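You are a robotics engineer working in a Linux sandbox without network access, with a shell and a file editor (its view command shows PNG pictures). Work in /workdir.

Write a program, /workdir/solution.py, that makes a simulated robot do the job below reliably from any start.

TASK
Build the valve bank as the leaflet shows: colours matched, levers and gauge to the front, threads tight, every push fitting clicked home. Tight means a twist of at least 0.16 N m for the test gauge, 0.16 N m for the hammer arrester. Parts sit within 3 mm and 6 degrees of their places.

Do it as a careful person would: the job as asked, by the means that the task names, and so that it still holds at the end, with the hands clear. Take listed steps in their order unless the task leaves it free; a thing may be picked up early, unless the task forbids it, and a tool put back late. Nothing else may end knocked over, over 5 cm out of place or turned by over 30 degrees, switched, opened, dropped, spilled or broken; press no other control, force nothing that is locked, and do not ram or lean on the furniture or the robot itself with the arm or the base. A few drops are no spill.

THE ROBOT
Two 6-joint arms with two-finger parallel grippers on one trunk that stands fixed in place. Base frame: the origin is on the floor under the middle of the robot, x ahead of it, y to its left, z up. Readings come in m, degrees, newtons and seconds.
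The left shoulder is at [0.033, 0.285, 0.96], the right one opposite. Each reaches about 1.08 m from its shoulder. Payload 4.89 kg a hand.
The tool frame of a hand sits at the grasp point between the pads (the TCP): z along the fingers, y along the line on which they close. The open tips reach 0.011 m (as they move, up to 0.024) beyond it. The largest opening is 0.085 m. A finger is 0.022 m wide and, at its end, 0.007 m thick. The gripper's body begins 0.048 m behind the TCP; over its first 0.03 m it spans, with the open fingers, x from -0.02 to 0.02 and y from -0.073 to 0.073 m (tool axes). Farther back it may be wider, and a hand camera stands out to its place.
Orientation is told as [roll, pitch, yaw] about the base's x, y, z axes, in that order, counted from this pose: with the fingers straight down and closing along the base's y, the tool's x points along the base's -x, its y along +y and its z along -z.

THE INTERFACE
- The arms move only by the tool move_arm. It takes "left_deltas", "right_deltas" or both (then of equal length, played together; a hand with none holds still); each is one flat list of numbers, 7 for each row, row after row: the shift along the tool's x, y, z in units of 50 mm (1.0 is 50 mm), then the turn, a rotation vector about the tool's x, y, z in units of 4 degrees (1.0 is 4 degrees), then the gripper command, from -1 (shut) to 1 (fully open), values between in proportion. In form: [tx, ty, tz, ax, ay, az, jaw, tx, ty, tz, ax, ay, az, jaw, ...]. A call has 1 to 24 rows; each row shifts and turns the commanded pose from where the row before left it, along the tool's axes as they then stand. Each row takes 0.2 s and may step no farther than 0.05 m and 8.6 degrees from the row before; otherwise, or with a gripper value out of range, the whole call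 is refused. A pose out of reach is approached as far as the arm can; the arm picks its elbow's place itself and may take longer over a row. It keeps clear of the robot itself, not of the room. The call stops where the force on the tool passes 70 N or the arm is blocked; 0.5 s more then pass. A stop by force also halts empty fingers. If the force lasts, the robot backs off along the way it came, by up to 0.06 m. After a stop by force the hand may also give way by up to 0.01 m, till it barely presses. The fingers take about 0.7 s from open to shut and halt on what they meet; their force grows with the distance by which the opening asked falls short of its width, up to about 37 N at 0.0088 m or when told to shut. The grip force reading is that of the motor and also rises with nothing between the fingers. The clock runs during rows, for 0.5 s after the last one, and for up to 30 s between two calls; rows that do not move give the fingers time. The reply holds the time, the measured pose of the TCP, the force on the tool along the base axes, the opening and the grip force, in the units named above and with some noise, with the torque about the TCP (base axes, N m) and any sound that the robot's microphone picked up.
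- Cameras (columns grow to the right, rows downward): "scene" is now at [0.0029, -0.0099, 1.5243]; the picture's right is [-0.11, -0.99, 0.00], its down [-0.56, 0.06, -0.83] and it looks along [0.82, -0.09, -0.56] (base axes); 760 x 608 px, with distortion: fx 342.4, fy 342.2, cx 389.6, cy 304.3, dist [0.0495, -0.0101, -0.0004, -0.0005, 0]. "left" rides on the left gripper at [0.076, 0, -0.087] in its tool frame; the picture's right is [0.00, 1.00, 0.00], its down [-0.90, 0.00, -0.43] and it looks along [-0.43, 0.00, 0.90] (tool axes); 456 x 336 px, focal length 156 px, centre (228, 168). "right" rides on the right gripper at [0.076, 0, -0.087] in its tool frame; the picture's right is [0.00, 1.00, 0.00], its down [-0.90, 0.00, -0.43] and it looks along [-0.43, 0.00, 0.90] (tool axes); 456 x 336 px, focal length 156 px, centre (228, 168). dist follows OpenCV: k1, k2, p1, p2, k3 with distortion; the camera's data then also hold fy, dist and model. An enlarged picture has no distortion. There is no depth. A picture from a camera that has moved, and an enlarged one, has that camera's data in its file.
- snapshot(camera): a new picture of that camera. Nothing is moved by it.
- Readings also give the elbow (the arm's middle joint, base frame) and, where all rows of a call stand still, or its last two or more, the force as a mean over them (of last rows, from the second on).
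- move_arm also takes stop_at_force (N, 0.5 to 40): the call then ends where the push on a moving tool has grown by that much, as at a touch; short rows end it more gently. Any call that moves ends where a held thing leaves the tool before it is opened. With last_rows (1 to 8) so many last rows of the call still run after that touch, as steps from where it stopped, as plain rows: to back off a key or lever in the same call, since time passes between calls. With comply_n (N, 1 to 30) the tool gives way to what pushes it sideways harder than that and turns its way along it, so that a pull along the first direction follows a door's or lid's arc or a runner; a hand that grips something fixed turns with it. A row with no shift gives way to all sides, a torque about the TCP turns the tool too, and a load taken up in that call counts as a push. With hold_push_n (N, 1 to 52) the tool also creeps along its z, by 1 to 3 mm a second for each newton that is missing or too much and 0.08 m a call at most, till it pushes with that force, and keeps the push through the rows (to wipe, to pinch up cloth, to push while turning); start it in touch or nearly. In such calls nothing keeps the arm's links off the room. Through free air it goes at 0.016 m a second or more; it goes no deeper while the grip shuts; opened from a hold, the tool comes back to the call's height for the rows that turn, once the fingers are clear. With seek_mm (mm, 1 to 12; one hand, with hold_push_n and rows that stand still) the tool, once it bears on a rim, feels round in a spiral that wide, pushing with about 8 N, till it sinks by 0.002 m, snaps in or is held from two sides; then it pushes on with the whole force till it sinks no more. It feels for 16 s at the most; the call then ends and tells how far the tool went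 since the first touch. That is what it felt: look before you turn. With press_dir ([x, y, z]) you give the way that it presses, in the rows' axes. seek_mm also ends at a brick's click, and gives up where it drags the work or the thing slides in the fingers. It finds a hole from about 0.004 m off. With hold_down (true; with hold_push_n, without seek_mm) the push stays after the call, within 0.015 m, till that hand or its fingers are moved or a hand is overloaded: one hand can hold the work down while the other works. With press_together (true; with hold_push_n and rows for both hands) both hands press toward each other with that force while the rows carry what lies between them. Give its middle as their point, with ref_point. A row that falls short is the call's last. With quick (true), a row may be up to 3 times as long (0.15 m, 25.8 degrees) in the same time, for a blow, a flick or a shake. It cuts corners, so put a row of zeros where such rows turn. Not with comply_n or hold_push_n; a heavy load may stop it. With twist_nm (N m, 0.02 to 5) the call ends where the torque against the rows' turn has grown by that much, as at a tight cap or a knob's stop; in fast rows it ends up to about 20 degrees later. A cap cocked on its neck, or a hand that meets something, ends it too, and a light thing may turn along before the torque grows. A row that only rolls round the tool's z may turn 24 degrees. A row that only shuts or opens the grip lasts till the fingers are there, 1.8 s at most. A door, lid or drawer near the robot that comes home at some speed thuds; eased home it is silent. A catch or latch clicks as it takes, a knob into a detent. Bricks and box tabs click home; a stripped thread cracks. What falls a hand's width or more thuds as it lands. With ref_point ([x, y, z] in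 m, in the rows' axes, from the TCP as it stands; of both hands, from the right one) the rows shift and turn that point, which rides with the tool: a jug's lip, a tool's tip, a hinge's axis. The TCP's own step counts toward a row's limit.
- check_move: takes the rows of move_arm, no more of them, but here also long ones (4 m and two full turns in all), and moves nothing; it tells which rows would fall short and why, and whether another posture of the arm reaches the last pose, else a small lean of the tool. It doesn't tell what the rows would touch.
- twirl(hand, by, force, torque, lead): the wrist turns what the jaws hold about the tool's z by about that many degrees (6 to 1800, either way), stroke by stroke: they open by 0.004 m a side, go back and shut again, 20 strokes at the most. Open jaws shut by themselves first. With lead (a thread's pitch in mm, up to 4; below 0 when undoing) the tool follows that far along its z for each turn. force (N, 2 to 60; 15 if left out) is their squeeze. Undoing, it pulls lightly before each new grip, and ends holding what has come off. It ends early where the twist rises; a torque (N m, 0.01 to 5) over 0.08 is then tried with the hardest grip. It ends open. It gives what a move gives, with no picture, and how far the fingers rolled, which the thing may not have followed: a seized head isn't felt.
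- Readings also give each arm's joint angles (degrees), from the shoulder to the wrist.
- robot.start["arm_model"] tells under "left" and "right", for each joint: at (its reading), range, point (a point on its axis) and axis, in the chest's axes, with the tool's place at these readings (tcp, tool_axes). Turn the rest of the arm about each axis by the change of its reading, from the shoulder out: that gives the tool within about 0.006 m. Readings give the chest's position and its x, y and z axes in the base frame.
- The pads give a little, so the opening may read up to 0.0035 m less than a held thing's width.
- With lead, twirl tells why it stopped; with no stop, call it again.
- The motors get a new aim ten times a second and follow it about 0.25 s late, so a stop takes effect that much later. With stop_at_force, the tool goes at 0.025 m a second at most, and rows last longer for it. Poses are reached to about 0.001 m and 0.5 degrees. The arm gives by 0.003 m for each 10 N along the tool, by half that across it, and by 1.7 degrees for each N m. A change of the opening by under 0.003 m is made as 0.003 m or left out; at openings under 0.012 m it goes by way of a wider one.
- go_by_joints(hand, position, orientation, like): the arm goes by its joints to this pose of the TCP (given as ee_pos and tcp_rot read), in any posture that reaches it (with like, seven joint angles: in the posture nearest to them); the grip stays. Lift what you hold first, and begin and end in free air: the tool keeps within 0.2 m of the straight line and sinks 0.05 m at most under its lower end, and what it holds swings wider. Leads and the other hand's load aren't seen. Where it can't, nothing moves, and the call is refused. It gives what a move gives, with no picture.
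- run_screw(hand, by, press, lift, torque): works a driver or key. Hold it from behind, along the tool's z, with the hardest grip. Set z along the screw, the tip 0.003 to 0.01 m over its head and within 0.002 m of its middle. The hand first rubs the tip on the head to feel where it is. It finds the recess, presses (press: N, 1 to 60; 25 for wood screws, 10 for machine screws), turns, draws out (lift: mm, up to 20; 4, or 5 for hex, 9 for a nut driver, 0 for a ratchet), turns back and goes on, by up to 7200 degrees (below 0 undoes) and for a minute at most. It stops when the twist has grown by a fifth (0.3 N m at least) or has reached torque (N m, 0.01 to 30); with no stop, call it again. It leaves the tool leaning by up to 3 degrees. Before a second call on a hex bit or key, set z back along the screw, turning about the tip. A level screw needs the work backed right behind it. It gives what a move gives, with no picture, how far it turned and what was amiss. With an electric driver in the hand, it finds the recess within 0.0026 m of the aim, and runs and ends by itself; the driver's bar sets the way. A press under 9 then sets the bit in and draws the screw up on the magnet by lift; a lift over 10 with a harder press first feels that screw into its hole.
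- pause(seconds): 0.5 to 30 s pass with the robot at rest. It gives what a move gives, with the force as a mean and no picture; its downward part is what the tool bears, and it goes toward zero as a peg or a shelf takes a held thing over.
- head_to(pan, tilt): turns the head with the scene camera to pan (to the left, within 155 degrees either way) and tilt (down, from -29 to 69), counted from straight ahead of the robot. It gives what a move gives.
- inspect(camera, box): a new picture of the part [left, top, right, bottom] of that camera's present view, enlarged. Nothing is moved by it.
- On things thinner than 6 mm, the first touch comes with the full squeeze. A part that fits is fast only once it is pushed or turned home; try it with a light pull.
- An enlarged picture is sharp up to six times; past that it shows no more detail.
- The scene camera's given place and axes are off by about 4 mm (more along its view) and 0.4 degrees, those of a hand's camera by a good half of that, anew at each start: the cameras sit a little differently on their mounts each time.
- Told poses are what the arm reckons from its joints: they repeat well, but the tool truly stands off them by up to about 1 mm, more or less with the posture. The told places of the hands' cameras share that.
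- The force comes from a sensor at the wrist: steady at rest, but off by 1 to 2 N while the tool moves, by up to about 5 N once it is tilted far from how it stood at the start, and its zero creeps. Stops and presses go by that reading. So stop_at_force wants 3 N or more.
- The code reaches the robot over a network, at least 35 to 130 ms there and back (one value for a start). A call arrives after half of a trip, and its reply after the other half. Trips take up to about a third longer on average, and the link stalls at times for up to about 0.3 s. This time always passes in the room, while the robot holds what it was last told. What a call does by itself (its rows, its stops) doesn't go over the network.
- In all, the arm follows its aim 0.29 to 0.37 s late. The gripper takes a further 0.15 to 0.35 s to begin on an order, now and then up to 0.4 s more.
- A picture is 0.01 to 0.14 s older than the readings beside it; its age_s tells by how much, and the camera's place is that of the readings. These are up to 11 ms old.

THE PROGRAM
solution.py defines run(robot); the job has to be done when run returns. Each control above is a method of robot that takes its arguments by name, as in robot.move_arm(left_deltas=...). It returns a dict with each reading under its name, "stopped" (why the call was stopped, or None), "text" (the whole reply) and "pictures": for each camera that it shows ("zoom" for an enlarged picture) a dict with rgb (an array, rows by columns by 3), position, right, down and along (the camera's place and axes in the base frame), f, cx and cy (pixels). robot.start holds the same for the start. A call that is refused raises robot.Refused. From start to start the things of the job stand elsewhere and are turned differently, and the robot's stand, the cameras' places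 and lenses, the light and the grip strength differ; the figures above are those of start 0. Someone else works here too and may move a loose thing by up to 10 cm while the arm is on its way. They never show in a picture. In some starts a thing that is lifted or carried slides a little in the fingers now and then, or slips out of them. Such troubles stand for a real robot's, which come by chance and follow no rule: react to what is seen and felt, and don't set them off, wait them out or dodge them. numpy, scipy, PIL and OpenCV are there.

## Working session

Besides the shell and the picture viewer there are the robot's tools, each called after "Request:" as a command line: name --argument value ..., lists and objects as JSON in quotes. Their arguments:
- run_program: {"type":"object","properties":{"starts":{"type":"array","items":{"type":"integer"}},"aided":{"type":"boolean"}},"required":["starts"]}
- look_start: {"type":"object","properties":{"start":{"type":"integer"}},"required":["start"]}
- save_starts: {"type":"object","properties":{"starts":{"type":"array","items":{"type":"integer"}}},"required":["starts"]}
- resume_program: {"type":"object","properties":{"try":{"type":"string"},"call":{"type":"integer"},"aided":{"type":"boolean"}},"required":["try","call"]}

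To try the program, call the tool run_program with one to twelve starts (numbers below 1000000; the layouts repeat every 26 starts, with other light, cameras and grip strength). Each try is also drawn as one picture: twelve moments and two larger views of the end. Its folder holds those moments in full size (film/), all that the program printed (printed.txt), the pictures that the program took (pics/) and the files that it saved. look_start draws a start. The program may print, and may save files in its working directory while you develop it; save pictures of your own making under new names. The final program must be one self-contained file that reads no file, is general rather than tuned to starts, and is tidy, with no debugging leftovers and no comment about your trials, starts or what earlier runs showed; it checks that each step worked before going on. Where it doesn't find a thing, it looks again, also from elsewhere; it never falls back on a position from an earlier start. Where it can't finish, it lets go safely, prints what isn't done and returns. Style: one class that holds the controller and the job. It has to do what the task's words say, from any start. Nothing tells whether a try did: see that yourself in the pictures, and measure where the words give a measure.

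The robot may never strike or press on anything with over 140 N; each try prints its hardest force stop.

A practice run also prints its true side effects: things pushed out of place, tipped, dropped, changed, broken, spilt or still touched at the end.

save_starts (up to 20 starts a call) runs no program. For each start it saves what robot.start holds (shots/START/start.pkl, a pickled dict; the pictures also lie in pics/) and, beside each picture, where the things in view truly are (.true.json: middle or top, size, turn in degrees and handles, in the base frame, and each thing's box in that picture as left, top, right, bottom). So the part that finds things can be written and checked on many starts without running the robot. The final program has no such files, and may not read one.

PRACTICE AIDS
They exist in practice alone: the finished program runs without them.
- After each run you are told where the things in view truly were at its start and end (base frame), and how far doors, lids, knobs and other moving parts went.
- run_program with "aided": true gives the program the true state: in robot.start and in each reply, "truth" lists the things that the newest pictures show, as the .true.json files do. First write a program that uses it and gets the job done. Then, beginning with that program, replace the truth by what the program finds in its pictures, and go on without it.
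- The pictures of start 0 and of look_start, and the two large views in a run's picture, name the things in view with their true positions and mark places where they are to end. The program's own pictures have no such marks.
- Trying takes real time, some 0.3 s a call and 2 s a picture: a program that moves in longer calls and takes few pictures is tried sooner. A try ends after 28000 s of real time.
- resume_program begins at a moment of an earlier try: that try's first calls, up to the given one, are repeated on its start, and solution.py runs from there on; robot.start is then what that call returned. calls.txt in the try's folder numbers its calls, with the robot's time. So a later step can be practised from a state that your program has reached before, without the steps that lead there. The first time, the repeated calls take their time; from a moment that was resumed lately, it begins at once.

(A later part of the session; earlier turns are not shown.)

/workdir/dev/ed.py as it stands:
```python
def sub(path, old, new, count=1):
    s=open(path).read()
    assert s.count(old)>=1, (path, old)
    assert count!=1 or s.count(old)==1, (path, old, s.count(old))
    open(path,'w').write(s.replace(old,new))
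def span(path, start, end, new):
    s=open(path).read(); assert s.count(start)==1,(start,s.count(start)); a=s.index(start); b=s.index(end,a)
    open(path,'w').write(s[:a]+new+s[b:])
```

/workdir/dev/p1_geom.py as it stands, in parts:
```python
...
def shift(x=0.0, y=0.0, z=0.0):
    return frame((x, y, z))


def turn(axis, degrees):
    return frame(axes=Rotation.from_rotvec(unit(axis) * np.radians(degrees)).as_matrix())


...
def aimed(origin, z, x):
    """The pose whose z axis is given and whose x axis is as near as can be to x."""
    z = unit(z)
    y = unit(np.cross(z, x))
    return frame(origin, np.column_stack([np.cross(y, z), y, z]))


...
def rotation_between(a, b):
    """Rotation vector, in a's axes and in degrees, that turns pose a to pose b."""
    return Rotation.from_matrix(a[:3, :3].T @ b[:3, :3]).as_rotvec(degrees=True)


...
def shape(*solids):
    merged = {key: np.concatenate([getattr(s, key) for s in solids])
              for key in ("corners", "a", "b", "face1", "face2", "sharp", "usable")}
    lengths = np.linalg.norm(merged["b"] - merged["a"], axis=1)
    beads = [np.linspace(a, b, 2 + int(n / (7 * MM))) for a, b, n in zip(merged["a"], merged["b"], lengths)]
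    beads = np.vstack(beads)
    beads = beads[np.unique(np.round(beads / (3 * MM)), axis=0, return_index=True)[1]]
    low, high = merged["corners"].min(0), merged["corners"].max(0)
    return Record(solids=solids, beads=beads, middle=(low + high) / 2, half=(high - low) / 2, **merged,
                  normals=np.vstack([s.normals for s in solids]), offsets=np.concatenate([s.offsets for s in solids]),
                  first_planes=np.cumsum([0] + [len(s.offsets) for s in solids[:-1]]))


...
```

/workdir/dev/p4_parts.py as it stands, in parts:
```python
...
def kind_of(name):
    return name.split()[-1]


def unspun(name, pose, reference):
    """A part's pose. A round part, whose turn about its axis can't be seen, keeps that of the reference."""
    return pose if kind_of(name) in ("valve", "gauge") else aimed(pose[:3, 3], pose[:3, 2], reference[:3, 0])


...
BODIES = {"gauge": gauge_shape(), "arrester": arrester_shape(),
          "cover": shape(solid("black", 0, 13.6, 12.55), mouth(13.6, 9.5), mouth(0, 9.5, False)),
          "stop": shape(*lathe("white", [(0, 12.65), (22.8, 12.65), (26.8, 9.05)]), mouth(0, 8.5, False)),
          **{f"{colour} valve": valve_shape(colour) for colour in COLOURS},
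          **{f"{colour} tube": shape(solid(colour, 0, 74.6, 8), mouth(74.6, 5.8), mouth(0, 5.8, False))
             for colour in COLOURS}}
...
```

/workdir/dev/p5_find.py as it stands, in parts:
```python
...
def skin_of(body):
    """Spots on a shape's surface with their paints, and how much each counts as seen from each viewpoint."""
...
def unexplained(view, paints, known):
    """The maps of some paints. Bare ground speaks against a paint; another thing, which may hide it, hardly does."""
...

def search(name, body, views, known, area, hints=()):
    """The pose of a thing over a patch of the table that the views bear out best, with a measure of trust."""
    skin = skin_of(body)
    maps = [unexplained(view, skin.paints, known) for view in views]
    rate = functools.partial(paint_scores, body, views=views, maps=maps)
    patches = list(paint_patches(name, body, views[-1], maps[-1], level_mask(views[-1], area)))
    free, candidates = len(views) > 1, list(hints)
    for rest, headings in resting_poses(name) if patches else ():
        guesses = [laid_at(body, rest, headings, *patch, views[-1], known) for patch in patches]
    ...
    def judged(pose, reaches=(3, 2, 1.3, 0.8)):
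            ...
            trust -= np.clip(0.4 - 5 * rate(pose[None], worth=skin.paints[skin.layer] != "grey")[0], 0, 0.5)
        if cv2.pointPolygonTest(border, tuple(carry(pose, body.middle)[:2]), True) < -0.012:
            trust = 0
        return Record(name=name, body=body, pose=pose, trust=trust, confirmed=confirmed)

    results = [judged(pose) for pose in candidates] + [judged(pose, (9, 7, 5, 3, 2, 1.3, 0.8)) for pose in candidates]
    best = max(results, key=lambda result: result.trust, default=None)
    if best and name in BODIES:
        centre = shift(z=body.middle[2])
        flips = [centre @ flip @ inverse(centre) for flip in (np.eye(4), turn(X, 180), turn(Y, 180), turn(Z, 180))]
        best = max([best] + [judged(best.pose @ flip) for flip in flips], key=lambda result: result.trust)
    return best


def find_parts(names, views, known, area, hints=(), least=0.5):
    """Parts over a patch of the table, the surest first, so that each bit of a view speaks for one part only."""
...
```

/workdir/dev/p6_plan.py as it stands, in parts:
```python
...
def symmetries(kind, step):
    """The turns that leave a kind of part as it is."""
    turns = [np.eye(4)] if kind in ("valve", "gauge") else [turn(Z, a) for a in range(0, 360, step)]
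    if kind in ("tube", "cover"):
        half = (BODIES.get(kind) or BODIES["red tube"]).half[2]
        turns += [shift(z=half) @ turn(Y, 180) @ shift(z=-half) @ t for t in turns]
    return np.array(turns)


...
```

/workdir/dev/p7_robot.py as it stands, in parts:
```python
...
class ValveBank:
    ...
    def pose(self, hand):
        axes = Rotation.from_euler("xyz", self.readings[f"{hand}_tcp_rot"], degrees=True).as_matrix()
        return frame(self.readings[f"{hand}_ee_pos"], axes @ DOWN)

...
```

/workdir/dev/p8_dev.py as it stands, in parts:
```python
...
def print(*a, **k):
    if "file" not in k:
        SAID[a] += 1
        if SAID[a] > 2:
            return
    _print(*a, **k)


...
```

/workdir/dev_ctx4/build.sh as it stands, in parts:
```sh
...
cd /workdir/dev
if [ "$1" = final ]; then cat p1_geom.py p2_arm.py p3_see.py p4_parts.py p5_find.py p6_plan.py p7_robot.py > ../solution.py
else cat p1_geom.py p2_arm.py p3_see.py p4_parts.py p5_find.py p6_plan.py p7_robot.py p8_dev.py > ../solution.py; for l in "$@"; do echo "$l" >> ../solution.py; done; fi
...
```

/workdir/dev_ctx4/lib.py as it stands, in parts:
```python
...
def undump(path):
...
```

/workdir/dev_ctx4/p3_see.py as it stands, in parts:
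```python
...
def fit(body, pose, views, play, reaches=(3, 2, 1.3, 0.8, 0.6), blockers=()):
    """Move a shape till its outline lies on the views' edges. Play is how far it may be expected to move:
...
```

View /workdir/pics/m.png

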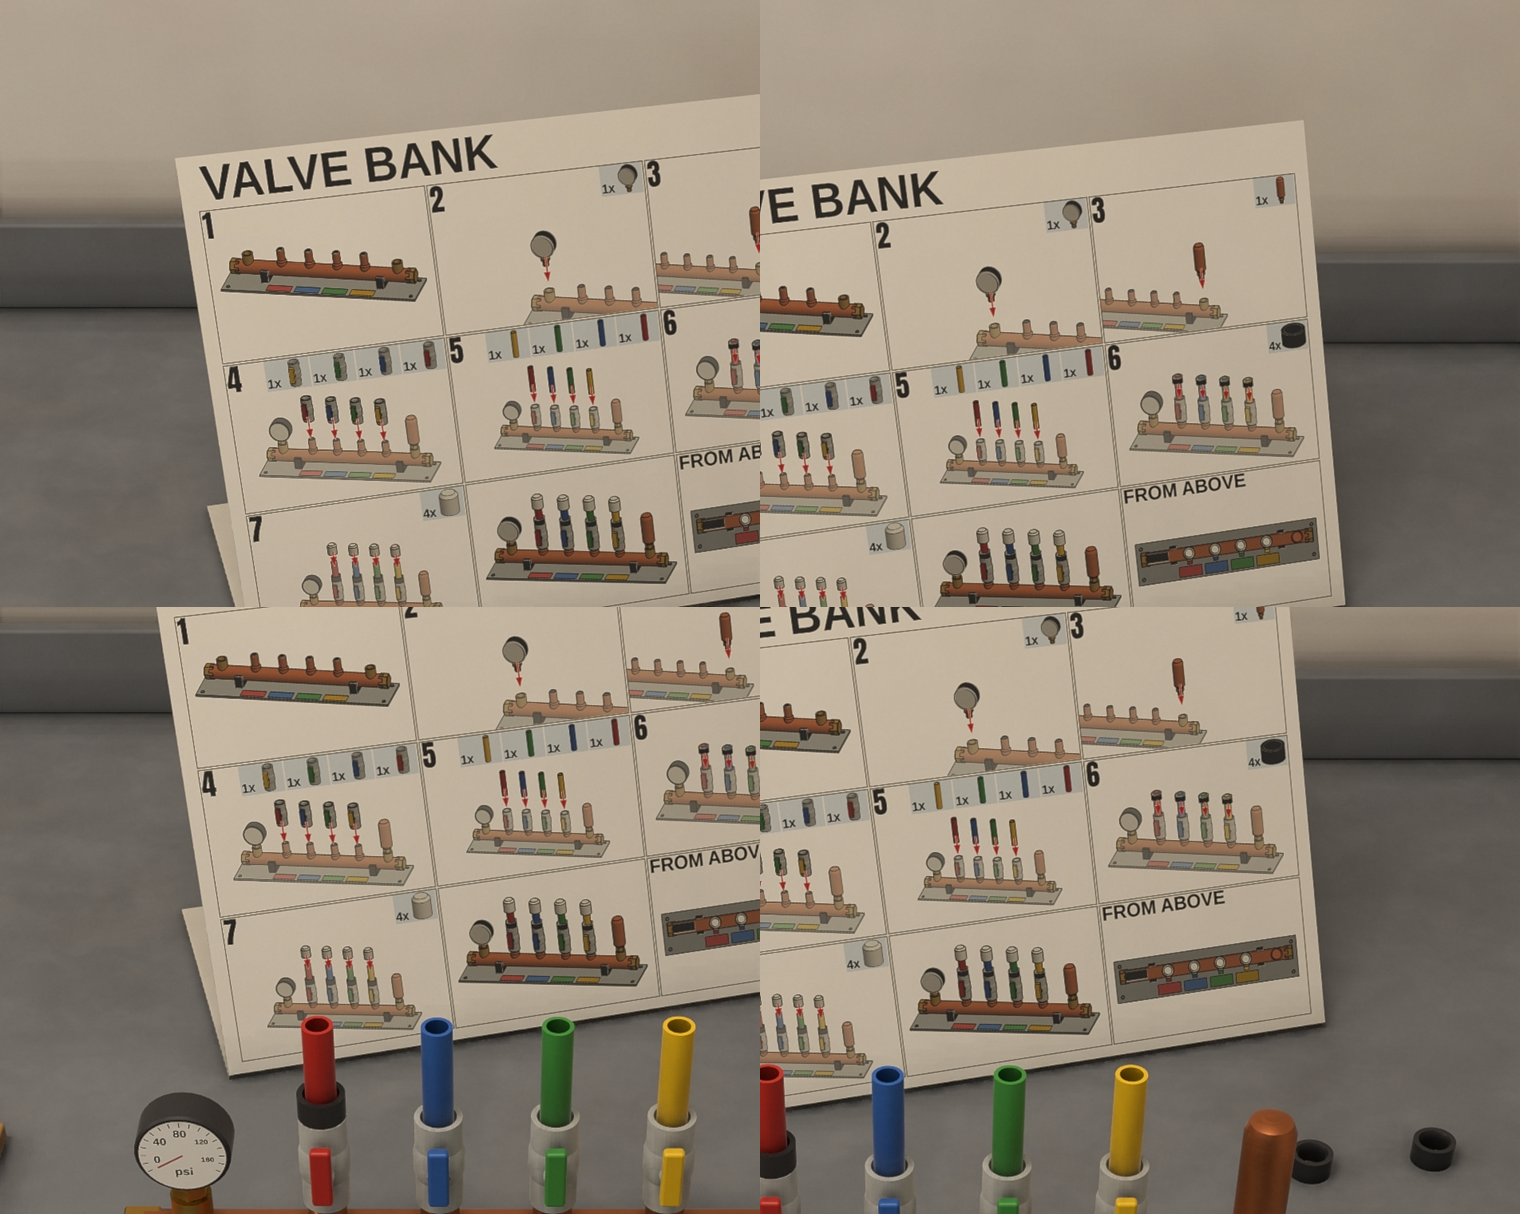

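```bash
cd /workdir/dev && python3 - <<'EOF'
from ed import *
sub('p1_geom.py','''    beads = np.vstack(beads)
''','''    beads = np.vstack(beads + [s.middle for s in solids])
''')
sub('p4_parts.py','''def unspun(name, pose, reference):
    """A part's pose. A round part, whose turn about its axis can't be seen, keeps that of the reference."""
    return pose if kind_of(name) in ("valve", "gauge") else aimed(pose[:3, 3], pose[:3, 2], reference[:3, 0])
''','''def has_front(name):
    return kind_of(name) in ("valve", "gauge")


def unspun(name, pose, reference):
    """A part's pose. A round part, whose turn about its axis can't be seen, keeps that of the reference."""
    return pose if has_front(name) else aimed(pose[:3, 3], pose[:3, 2], reference[:3, 0])


def end_for_end(body):
    return shift(z=2 * body.middle[2]) @ turn(Y, 180)
''')
sub('p6_plan.py','''    turns = [np.eye(4)] if kind in ("valve", "gauge") else [turn(Z, a) for a in range(0, 360, step)]
    if kind in ("tube", "cover"):
        half = (BODIES.get(kind) or BODIES["red tube"]).half[2]
        turns += [shift(z=half) @ turn(Y, 180) @ shift(z=-half) @ t for t in turns]
''','''    turns = [np.eye(4)] if has_front(kind) else [turn(Z, a) for a in range(0, 360, step)]
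    if kind in ("tube", "cover"):
        turns += [end_for_end(BODIES.get(kind) or BODIES["red tube"]) @ t for t in turns]
''')
f='p5_find.py'
span(f,'''        centre = shift(z=body.middle[2])''','''    return best
''','''        others = [best.pose, *likeliest_turns(body, best.pose, rate)]
        best = max([best] + [judged(pose) for pose in others], key=lambda result: result.trust)
''')
sub(f,'''def search(name, body,''','''def likeliest_turns(body, pose, rate):
    """A part as it is and end for end, each at the turn about its axis that has the best paint score."""
    turns = np.array([turn(Z, degrees) for degrees in range(0, 360, 4)])
    return [(start @ turns)[rate(start @ turns).argmax()] for start in (pose, pose @ end_for_end(body))]


def refit(name, pose, views, play, blockers=()):
    """Fit a part that is about where it is thought to be, though its front may face another way."""
    body, reaches = BODIES[name], (2, 1.3, 1, 0.8, 0.7)
    if not has_front(name):
        return fit(body, pose, views, play, reaches, blockers)
    maps = [unexplained(view, skin_of(body).paints, []) for view in views]
    rate = functools.partial(paint_scores, body, views=views, maps=maps)
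    fits = [fit(body, start, views, play, reaches, blockers) for start in [pose] + likeliest_turns(body, pose, rate)]
    merits = [confirmed + 0.5 * rate(fitted[None])[0] for fitted, confirmed in fits]
    return fits[np.argmax(np.add(merits, (0.03, 0, -0.03)))]


def search(name, body,''')
EOF
cat > u2.py <<'EOF'
from lib import *
import glob,lib
for p in sorted(glob.glob('/workdir/runs/024_start[0346]/dbg/*_held.pkl')+glob.glob('/workdir/runs/024_start[0346]/dbg/*_check.pkl')):
    D=undump(p); t=D.things[0]
    if not has_front(t.name): continue
    body=t.body; views=D.views
    bl=[k for k in D.known if np.linalg.norm(k.pose[:3,3]-t.pose[:3,3])>0.01] if 'check' in p else ()
    maps = [unexplained(view, skin_of(body).paints, []) for view in views]
    rate = functools.partial(paint_scores, body, views=views, maps=maps)
    st=[t.pose]+likeliest_turns(body,t.pose,rate)
    fs=[fit(body,s,views,[1,1,1,1.5,1.5,4],(2,1.3,1,.8,.7),bl) for s in st]
    print(p[14:-4],t.name.ljust(12),'spin0 %4.0f ->%5.1f'%(rotation_between(t.pose,st[1])[2],rotation_between(t.pose,fs[1][0])[2]),' '.join('%.2f/%.2f'%(c,rate(q[None])[0]) for q,c in fs))
D=undump('024_start3/dbg/0253_find'); r=search('blue valve',BODIES['blue valve'],D.views,D.known,D.area,[h.pose for h in D.hints]); print(r.trust,rotation_between(D.things[0].pose,r.pose))
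D=undump('024_start6/dbg/0637_find'); print([(t.name,round(t.trust,2)) for t in find_parts(D.names,D.views,[k for k in D.known],D.area,D.hints,0.3)])
EOF
python3 u2.py
```

```text
024_start0/dbg/0032_held gauge        spin0   -4 -> -0.1 0.69/0.27 0.69/0.27 0.12/0.06
024_start0/dbg/0041_held gauge        spin0   -8 -> -6.5 0.61/0.20 0.38/0.22 0.12/0.07
024_start0/dbg/0095_check gauge        spin0    0 ->  0.2 0.53/0.42 0.53/0.42 0.19/0.00
024_start0/dbg/0198_held blue valve   spin0    0 -> -0.1 0.65/0.55 0.65/0.55 0.55/0.38
024_start0/dbg/0214_check blue valve   spin0    0 ->  0.2 0.75/0.64 0.75/0.64 0.71/0.48
024_start0/dbg/0227_held green valve  spin0    4 ->  0.2 0.66/0.56 0.64/0.57 0.56/0.44
024_start0/dbg/0243_check green valve  spin0    0 ->  0.0 0.76/0.65 0.76/0.65 0.70/0.54
024_start0/dbg/0256_held yellow valve spin0    0 ->  0.1 0.67/0.60 0.67/0.60 0.55/0.40
024_start0/dbg/0274_check yellow valve spin0    0 ->  0.1 0.71/0.66 0.71/0.66 0.66/0.54
024_start0/dbg/0289_held red valve    spin0   -4 -> -0.3 0.83/0.36 0.82/0.36 0.73/0.25
024_start0/dbg/0301_held red valve    spin0    0 ->  0.2 0.76/0.32 0.76/0.32 0.61/0.24
024_start0/dbg/0323_check red valve    spin0    0 -> -0.1 0.77/0.71 0.77/0.71 0.68/0.58
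024_start3/dbg/0032_held gauge        spin0   -8 -> -4.2 0.66/0.54 0.60/0.54 0.06/0.35
024_start3/dbg/0043_held gauge        spin0 -136 ->-134.6 0.60/0.21 0.37/0.22 0.13/0.10
024_start3/dbg/0096_check gauge        spin0    8 ->  6.0 0.60/0.40 0.38/0.41 0.20/-0.00
024_start3/dbg/0199_held red valve    spin0    0 ->  0.0 0.52/0.57 0.52/0.57 0.47/0.41
024_start3/dbg/0218_check red valve    spin0    0 -> -0.1 0.70/0.63 0.70/0.63 0.65/0.53
024_start3/dbg/0231_held yellow valve spin0    0 ->  0.0 0.63/0.29 0.63/0.29 0.48/0.19
024_start3/dbg/0249_check yellow valve spin0    4 ->  0.2 0.69/0.49 0.69/0.48 0.60/0.47
024_start3/dbg/0265_held blue valve   spin0   20 -> 23.9 0.63/0.41 0.60/0.55 0.66/0.49
024_start3/dbg/0272_held blue valve   spin0   36 -> 28.6 0.64/0.42 0.69/0.56 0.68/0.53
024_start3/dbg/0282_held blue valve   spin0   16 -> 18.5 0.57/0.33 0.79/0.61 0.55/0.57
024_start3/dbg/0285_held blue valve   spin0   20 -> 20.3 0.59/0.26 0.80/0.63 0.67/0.55
024_start3/dbg/0303_check blue valve   spin0   20 -> 20.3 0.67/0.22 0.86/0.61 0.76/0.54
024_start3/dbg/0343_held green valve  spin0   -4 -> -1.4 0.67/0.50 0.65/0.51 0.65/0.50
024_start3/dbg/0355_held green valve  spin0    0 -> -0.0 0.65/0.59 0.65/0.59 0.47/0.40
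024_start3/dbg/0371_check green valve  spin0    0 -> -0.0 0.80/0.59 0.80/0.59 0.74/0.54
024_start4/dbg/0032_held gauge        spin0   -8 -> -3.1 0.75/0.54 0.58/0.55 0.05/0.31
024_start4/dbg/0041_held gauge        spin0   -4 -> -0.1 0.66/0.23 0.66/0.23 0.12/0.09
024_start4/dbg/0094_check gauge        spin0    0 ->  0.0 0.62/0.43 0.62/0.43 0.16/0.07
024_start4/dbg/0226_held red valve    spin0    0 ->  0.0 0.62/0.56 0.62/0.56 0.55/0.37
024_start4/dbg/0244_check red valve    spin0    0 ->  0.0 0.73/0.60 0.73/0.60 0.69/0.48
024_start4/dbg/0257_held green valve  spin0    0 ->  0.0 0.64/0.51 0.64/0.51 0.47/0.32
024_start4/dbg/0275_check green valve  spin0    4 ->  0.3 0.70/0.62 0.70/0.62 0.61/0.50
024_start4/dbg/0288_held yellow valve spin0    0 -> -0.0 0.71/0.28 0.71/0.28 0.53/0.21
024_start4/dbg/0309_check yellow valve spin0    0 ->  0.1 0.69/0.58 0.69/0.58 0.60/0.50
024_start4/dbg/0325_held blue valve   spin0   20 -> 20.9 0.70/0.22 0.62/0.22 0.65/0.20
024_start4/dbg/0337_held blue valve   spin0    0 -> -0.1 0.69/0.67 0.69/0.67 0.58/0.47
024_start4/dbg/0355_check blue valve   spin0    0 -> -0.1 0.76/0.73 0.76/0.73 0.69/0.57
024_start6/dbg/0049_held gauge        spin0  -80 ->-79.7 0.68/0.23 0.26/0.31 0.13/0.05
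024_start6/dbg/0059_held gauge        spin0   -4 -> -0.6 0.63/0.27 0.57/0.27 0.15/0.07
024_start6/dbg/0062_held gauge        spin0   -4 -> -1.1 0.65/0.29 0.59/0.29 0.15/0.07
024_start6/dbg/0116_check gauge        spin0    4 ->  1.0 0.61/0.43 0.62/0.43 0.21/0.04
024_start6/dbg/0252_held red valve    spin0    0 ->  0.2 0.64/0.58 0.64/0.58 0.57/0.47
024_start6/dbg/0269_check red valve    spin0    0 ->  0.1 0.76/0.63 0.76/0.63 0.71/0.48
024_start6/dbg/0285_held blue valve   spin0   -4 ->  0.0 0.59/0.46 0.59/0.46 0.53/0.44
024_start6/dbg/0297_held blue valve   spin0    0 ->  0.1 0.61/0.63 0.61/0.63 0.54/0.42
024_start6/dbg/0314_check blue valve   spin0    0 -> -0.5 0.72/0.64 0.72/0.64 0.68/0.57
024_start6/dbg/0331_held green valve  spin0    0 ->  0.2 0.65/0.22 0.65/0.22 0.60/0.21
024_start6/dbg/0341_held green valve  spin0    0 -> -0.0 0.66/0.64 0.66/0.64 0.57/0.47
024_start6/dbg/0344_held green valve  spin0    0 ->  0.0 0.62/0.63 0.62/0.63 0.53/0.46
024_start6/dbg/0360_check green valve  spin0    0 ->  0.2 0.77/0.77 0.77/0.77 0.72/0.59
024_start6/dbg/0379_held yellow valve spin0   -4 -> -0.3 0.59/0.49 0.58/0.48 0.59/0.43
024_start6/dbg/0386_held yellow valve spin0    0 ->  0.3 0.59/0.48 0.59/0.48 0.57/0.43
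024_start6/dbg/0396_held yellow valve spin0    0 -> -0.2 0.67/0.53 0.67/0.53 0.58/0.40
024_start6/dbg/0412_check yellow valve spin0    0 ->  0.1 0.80/0.61 0.80/0.61 0.74/0.49
1.1652662406742151 [-0.1015 -0.0587 22.7074]
[('stop', np.float64(1.23)), ('stop', np.float64(0.32))]
```

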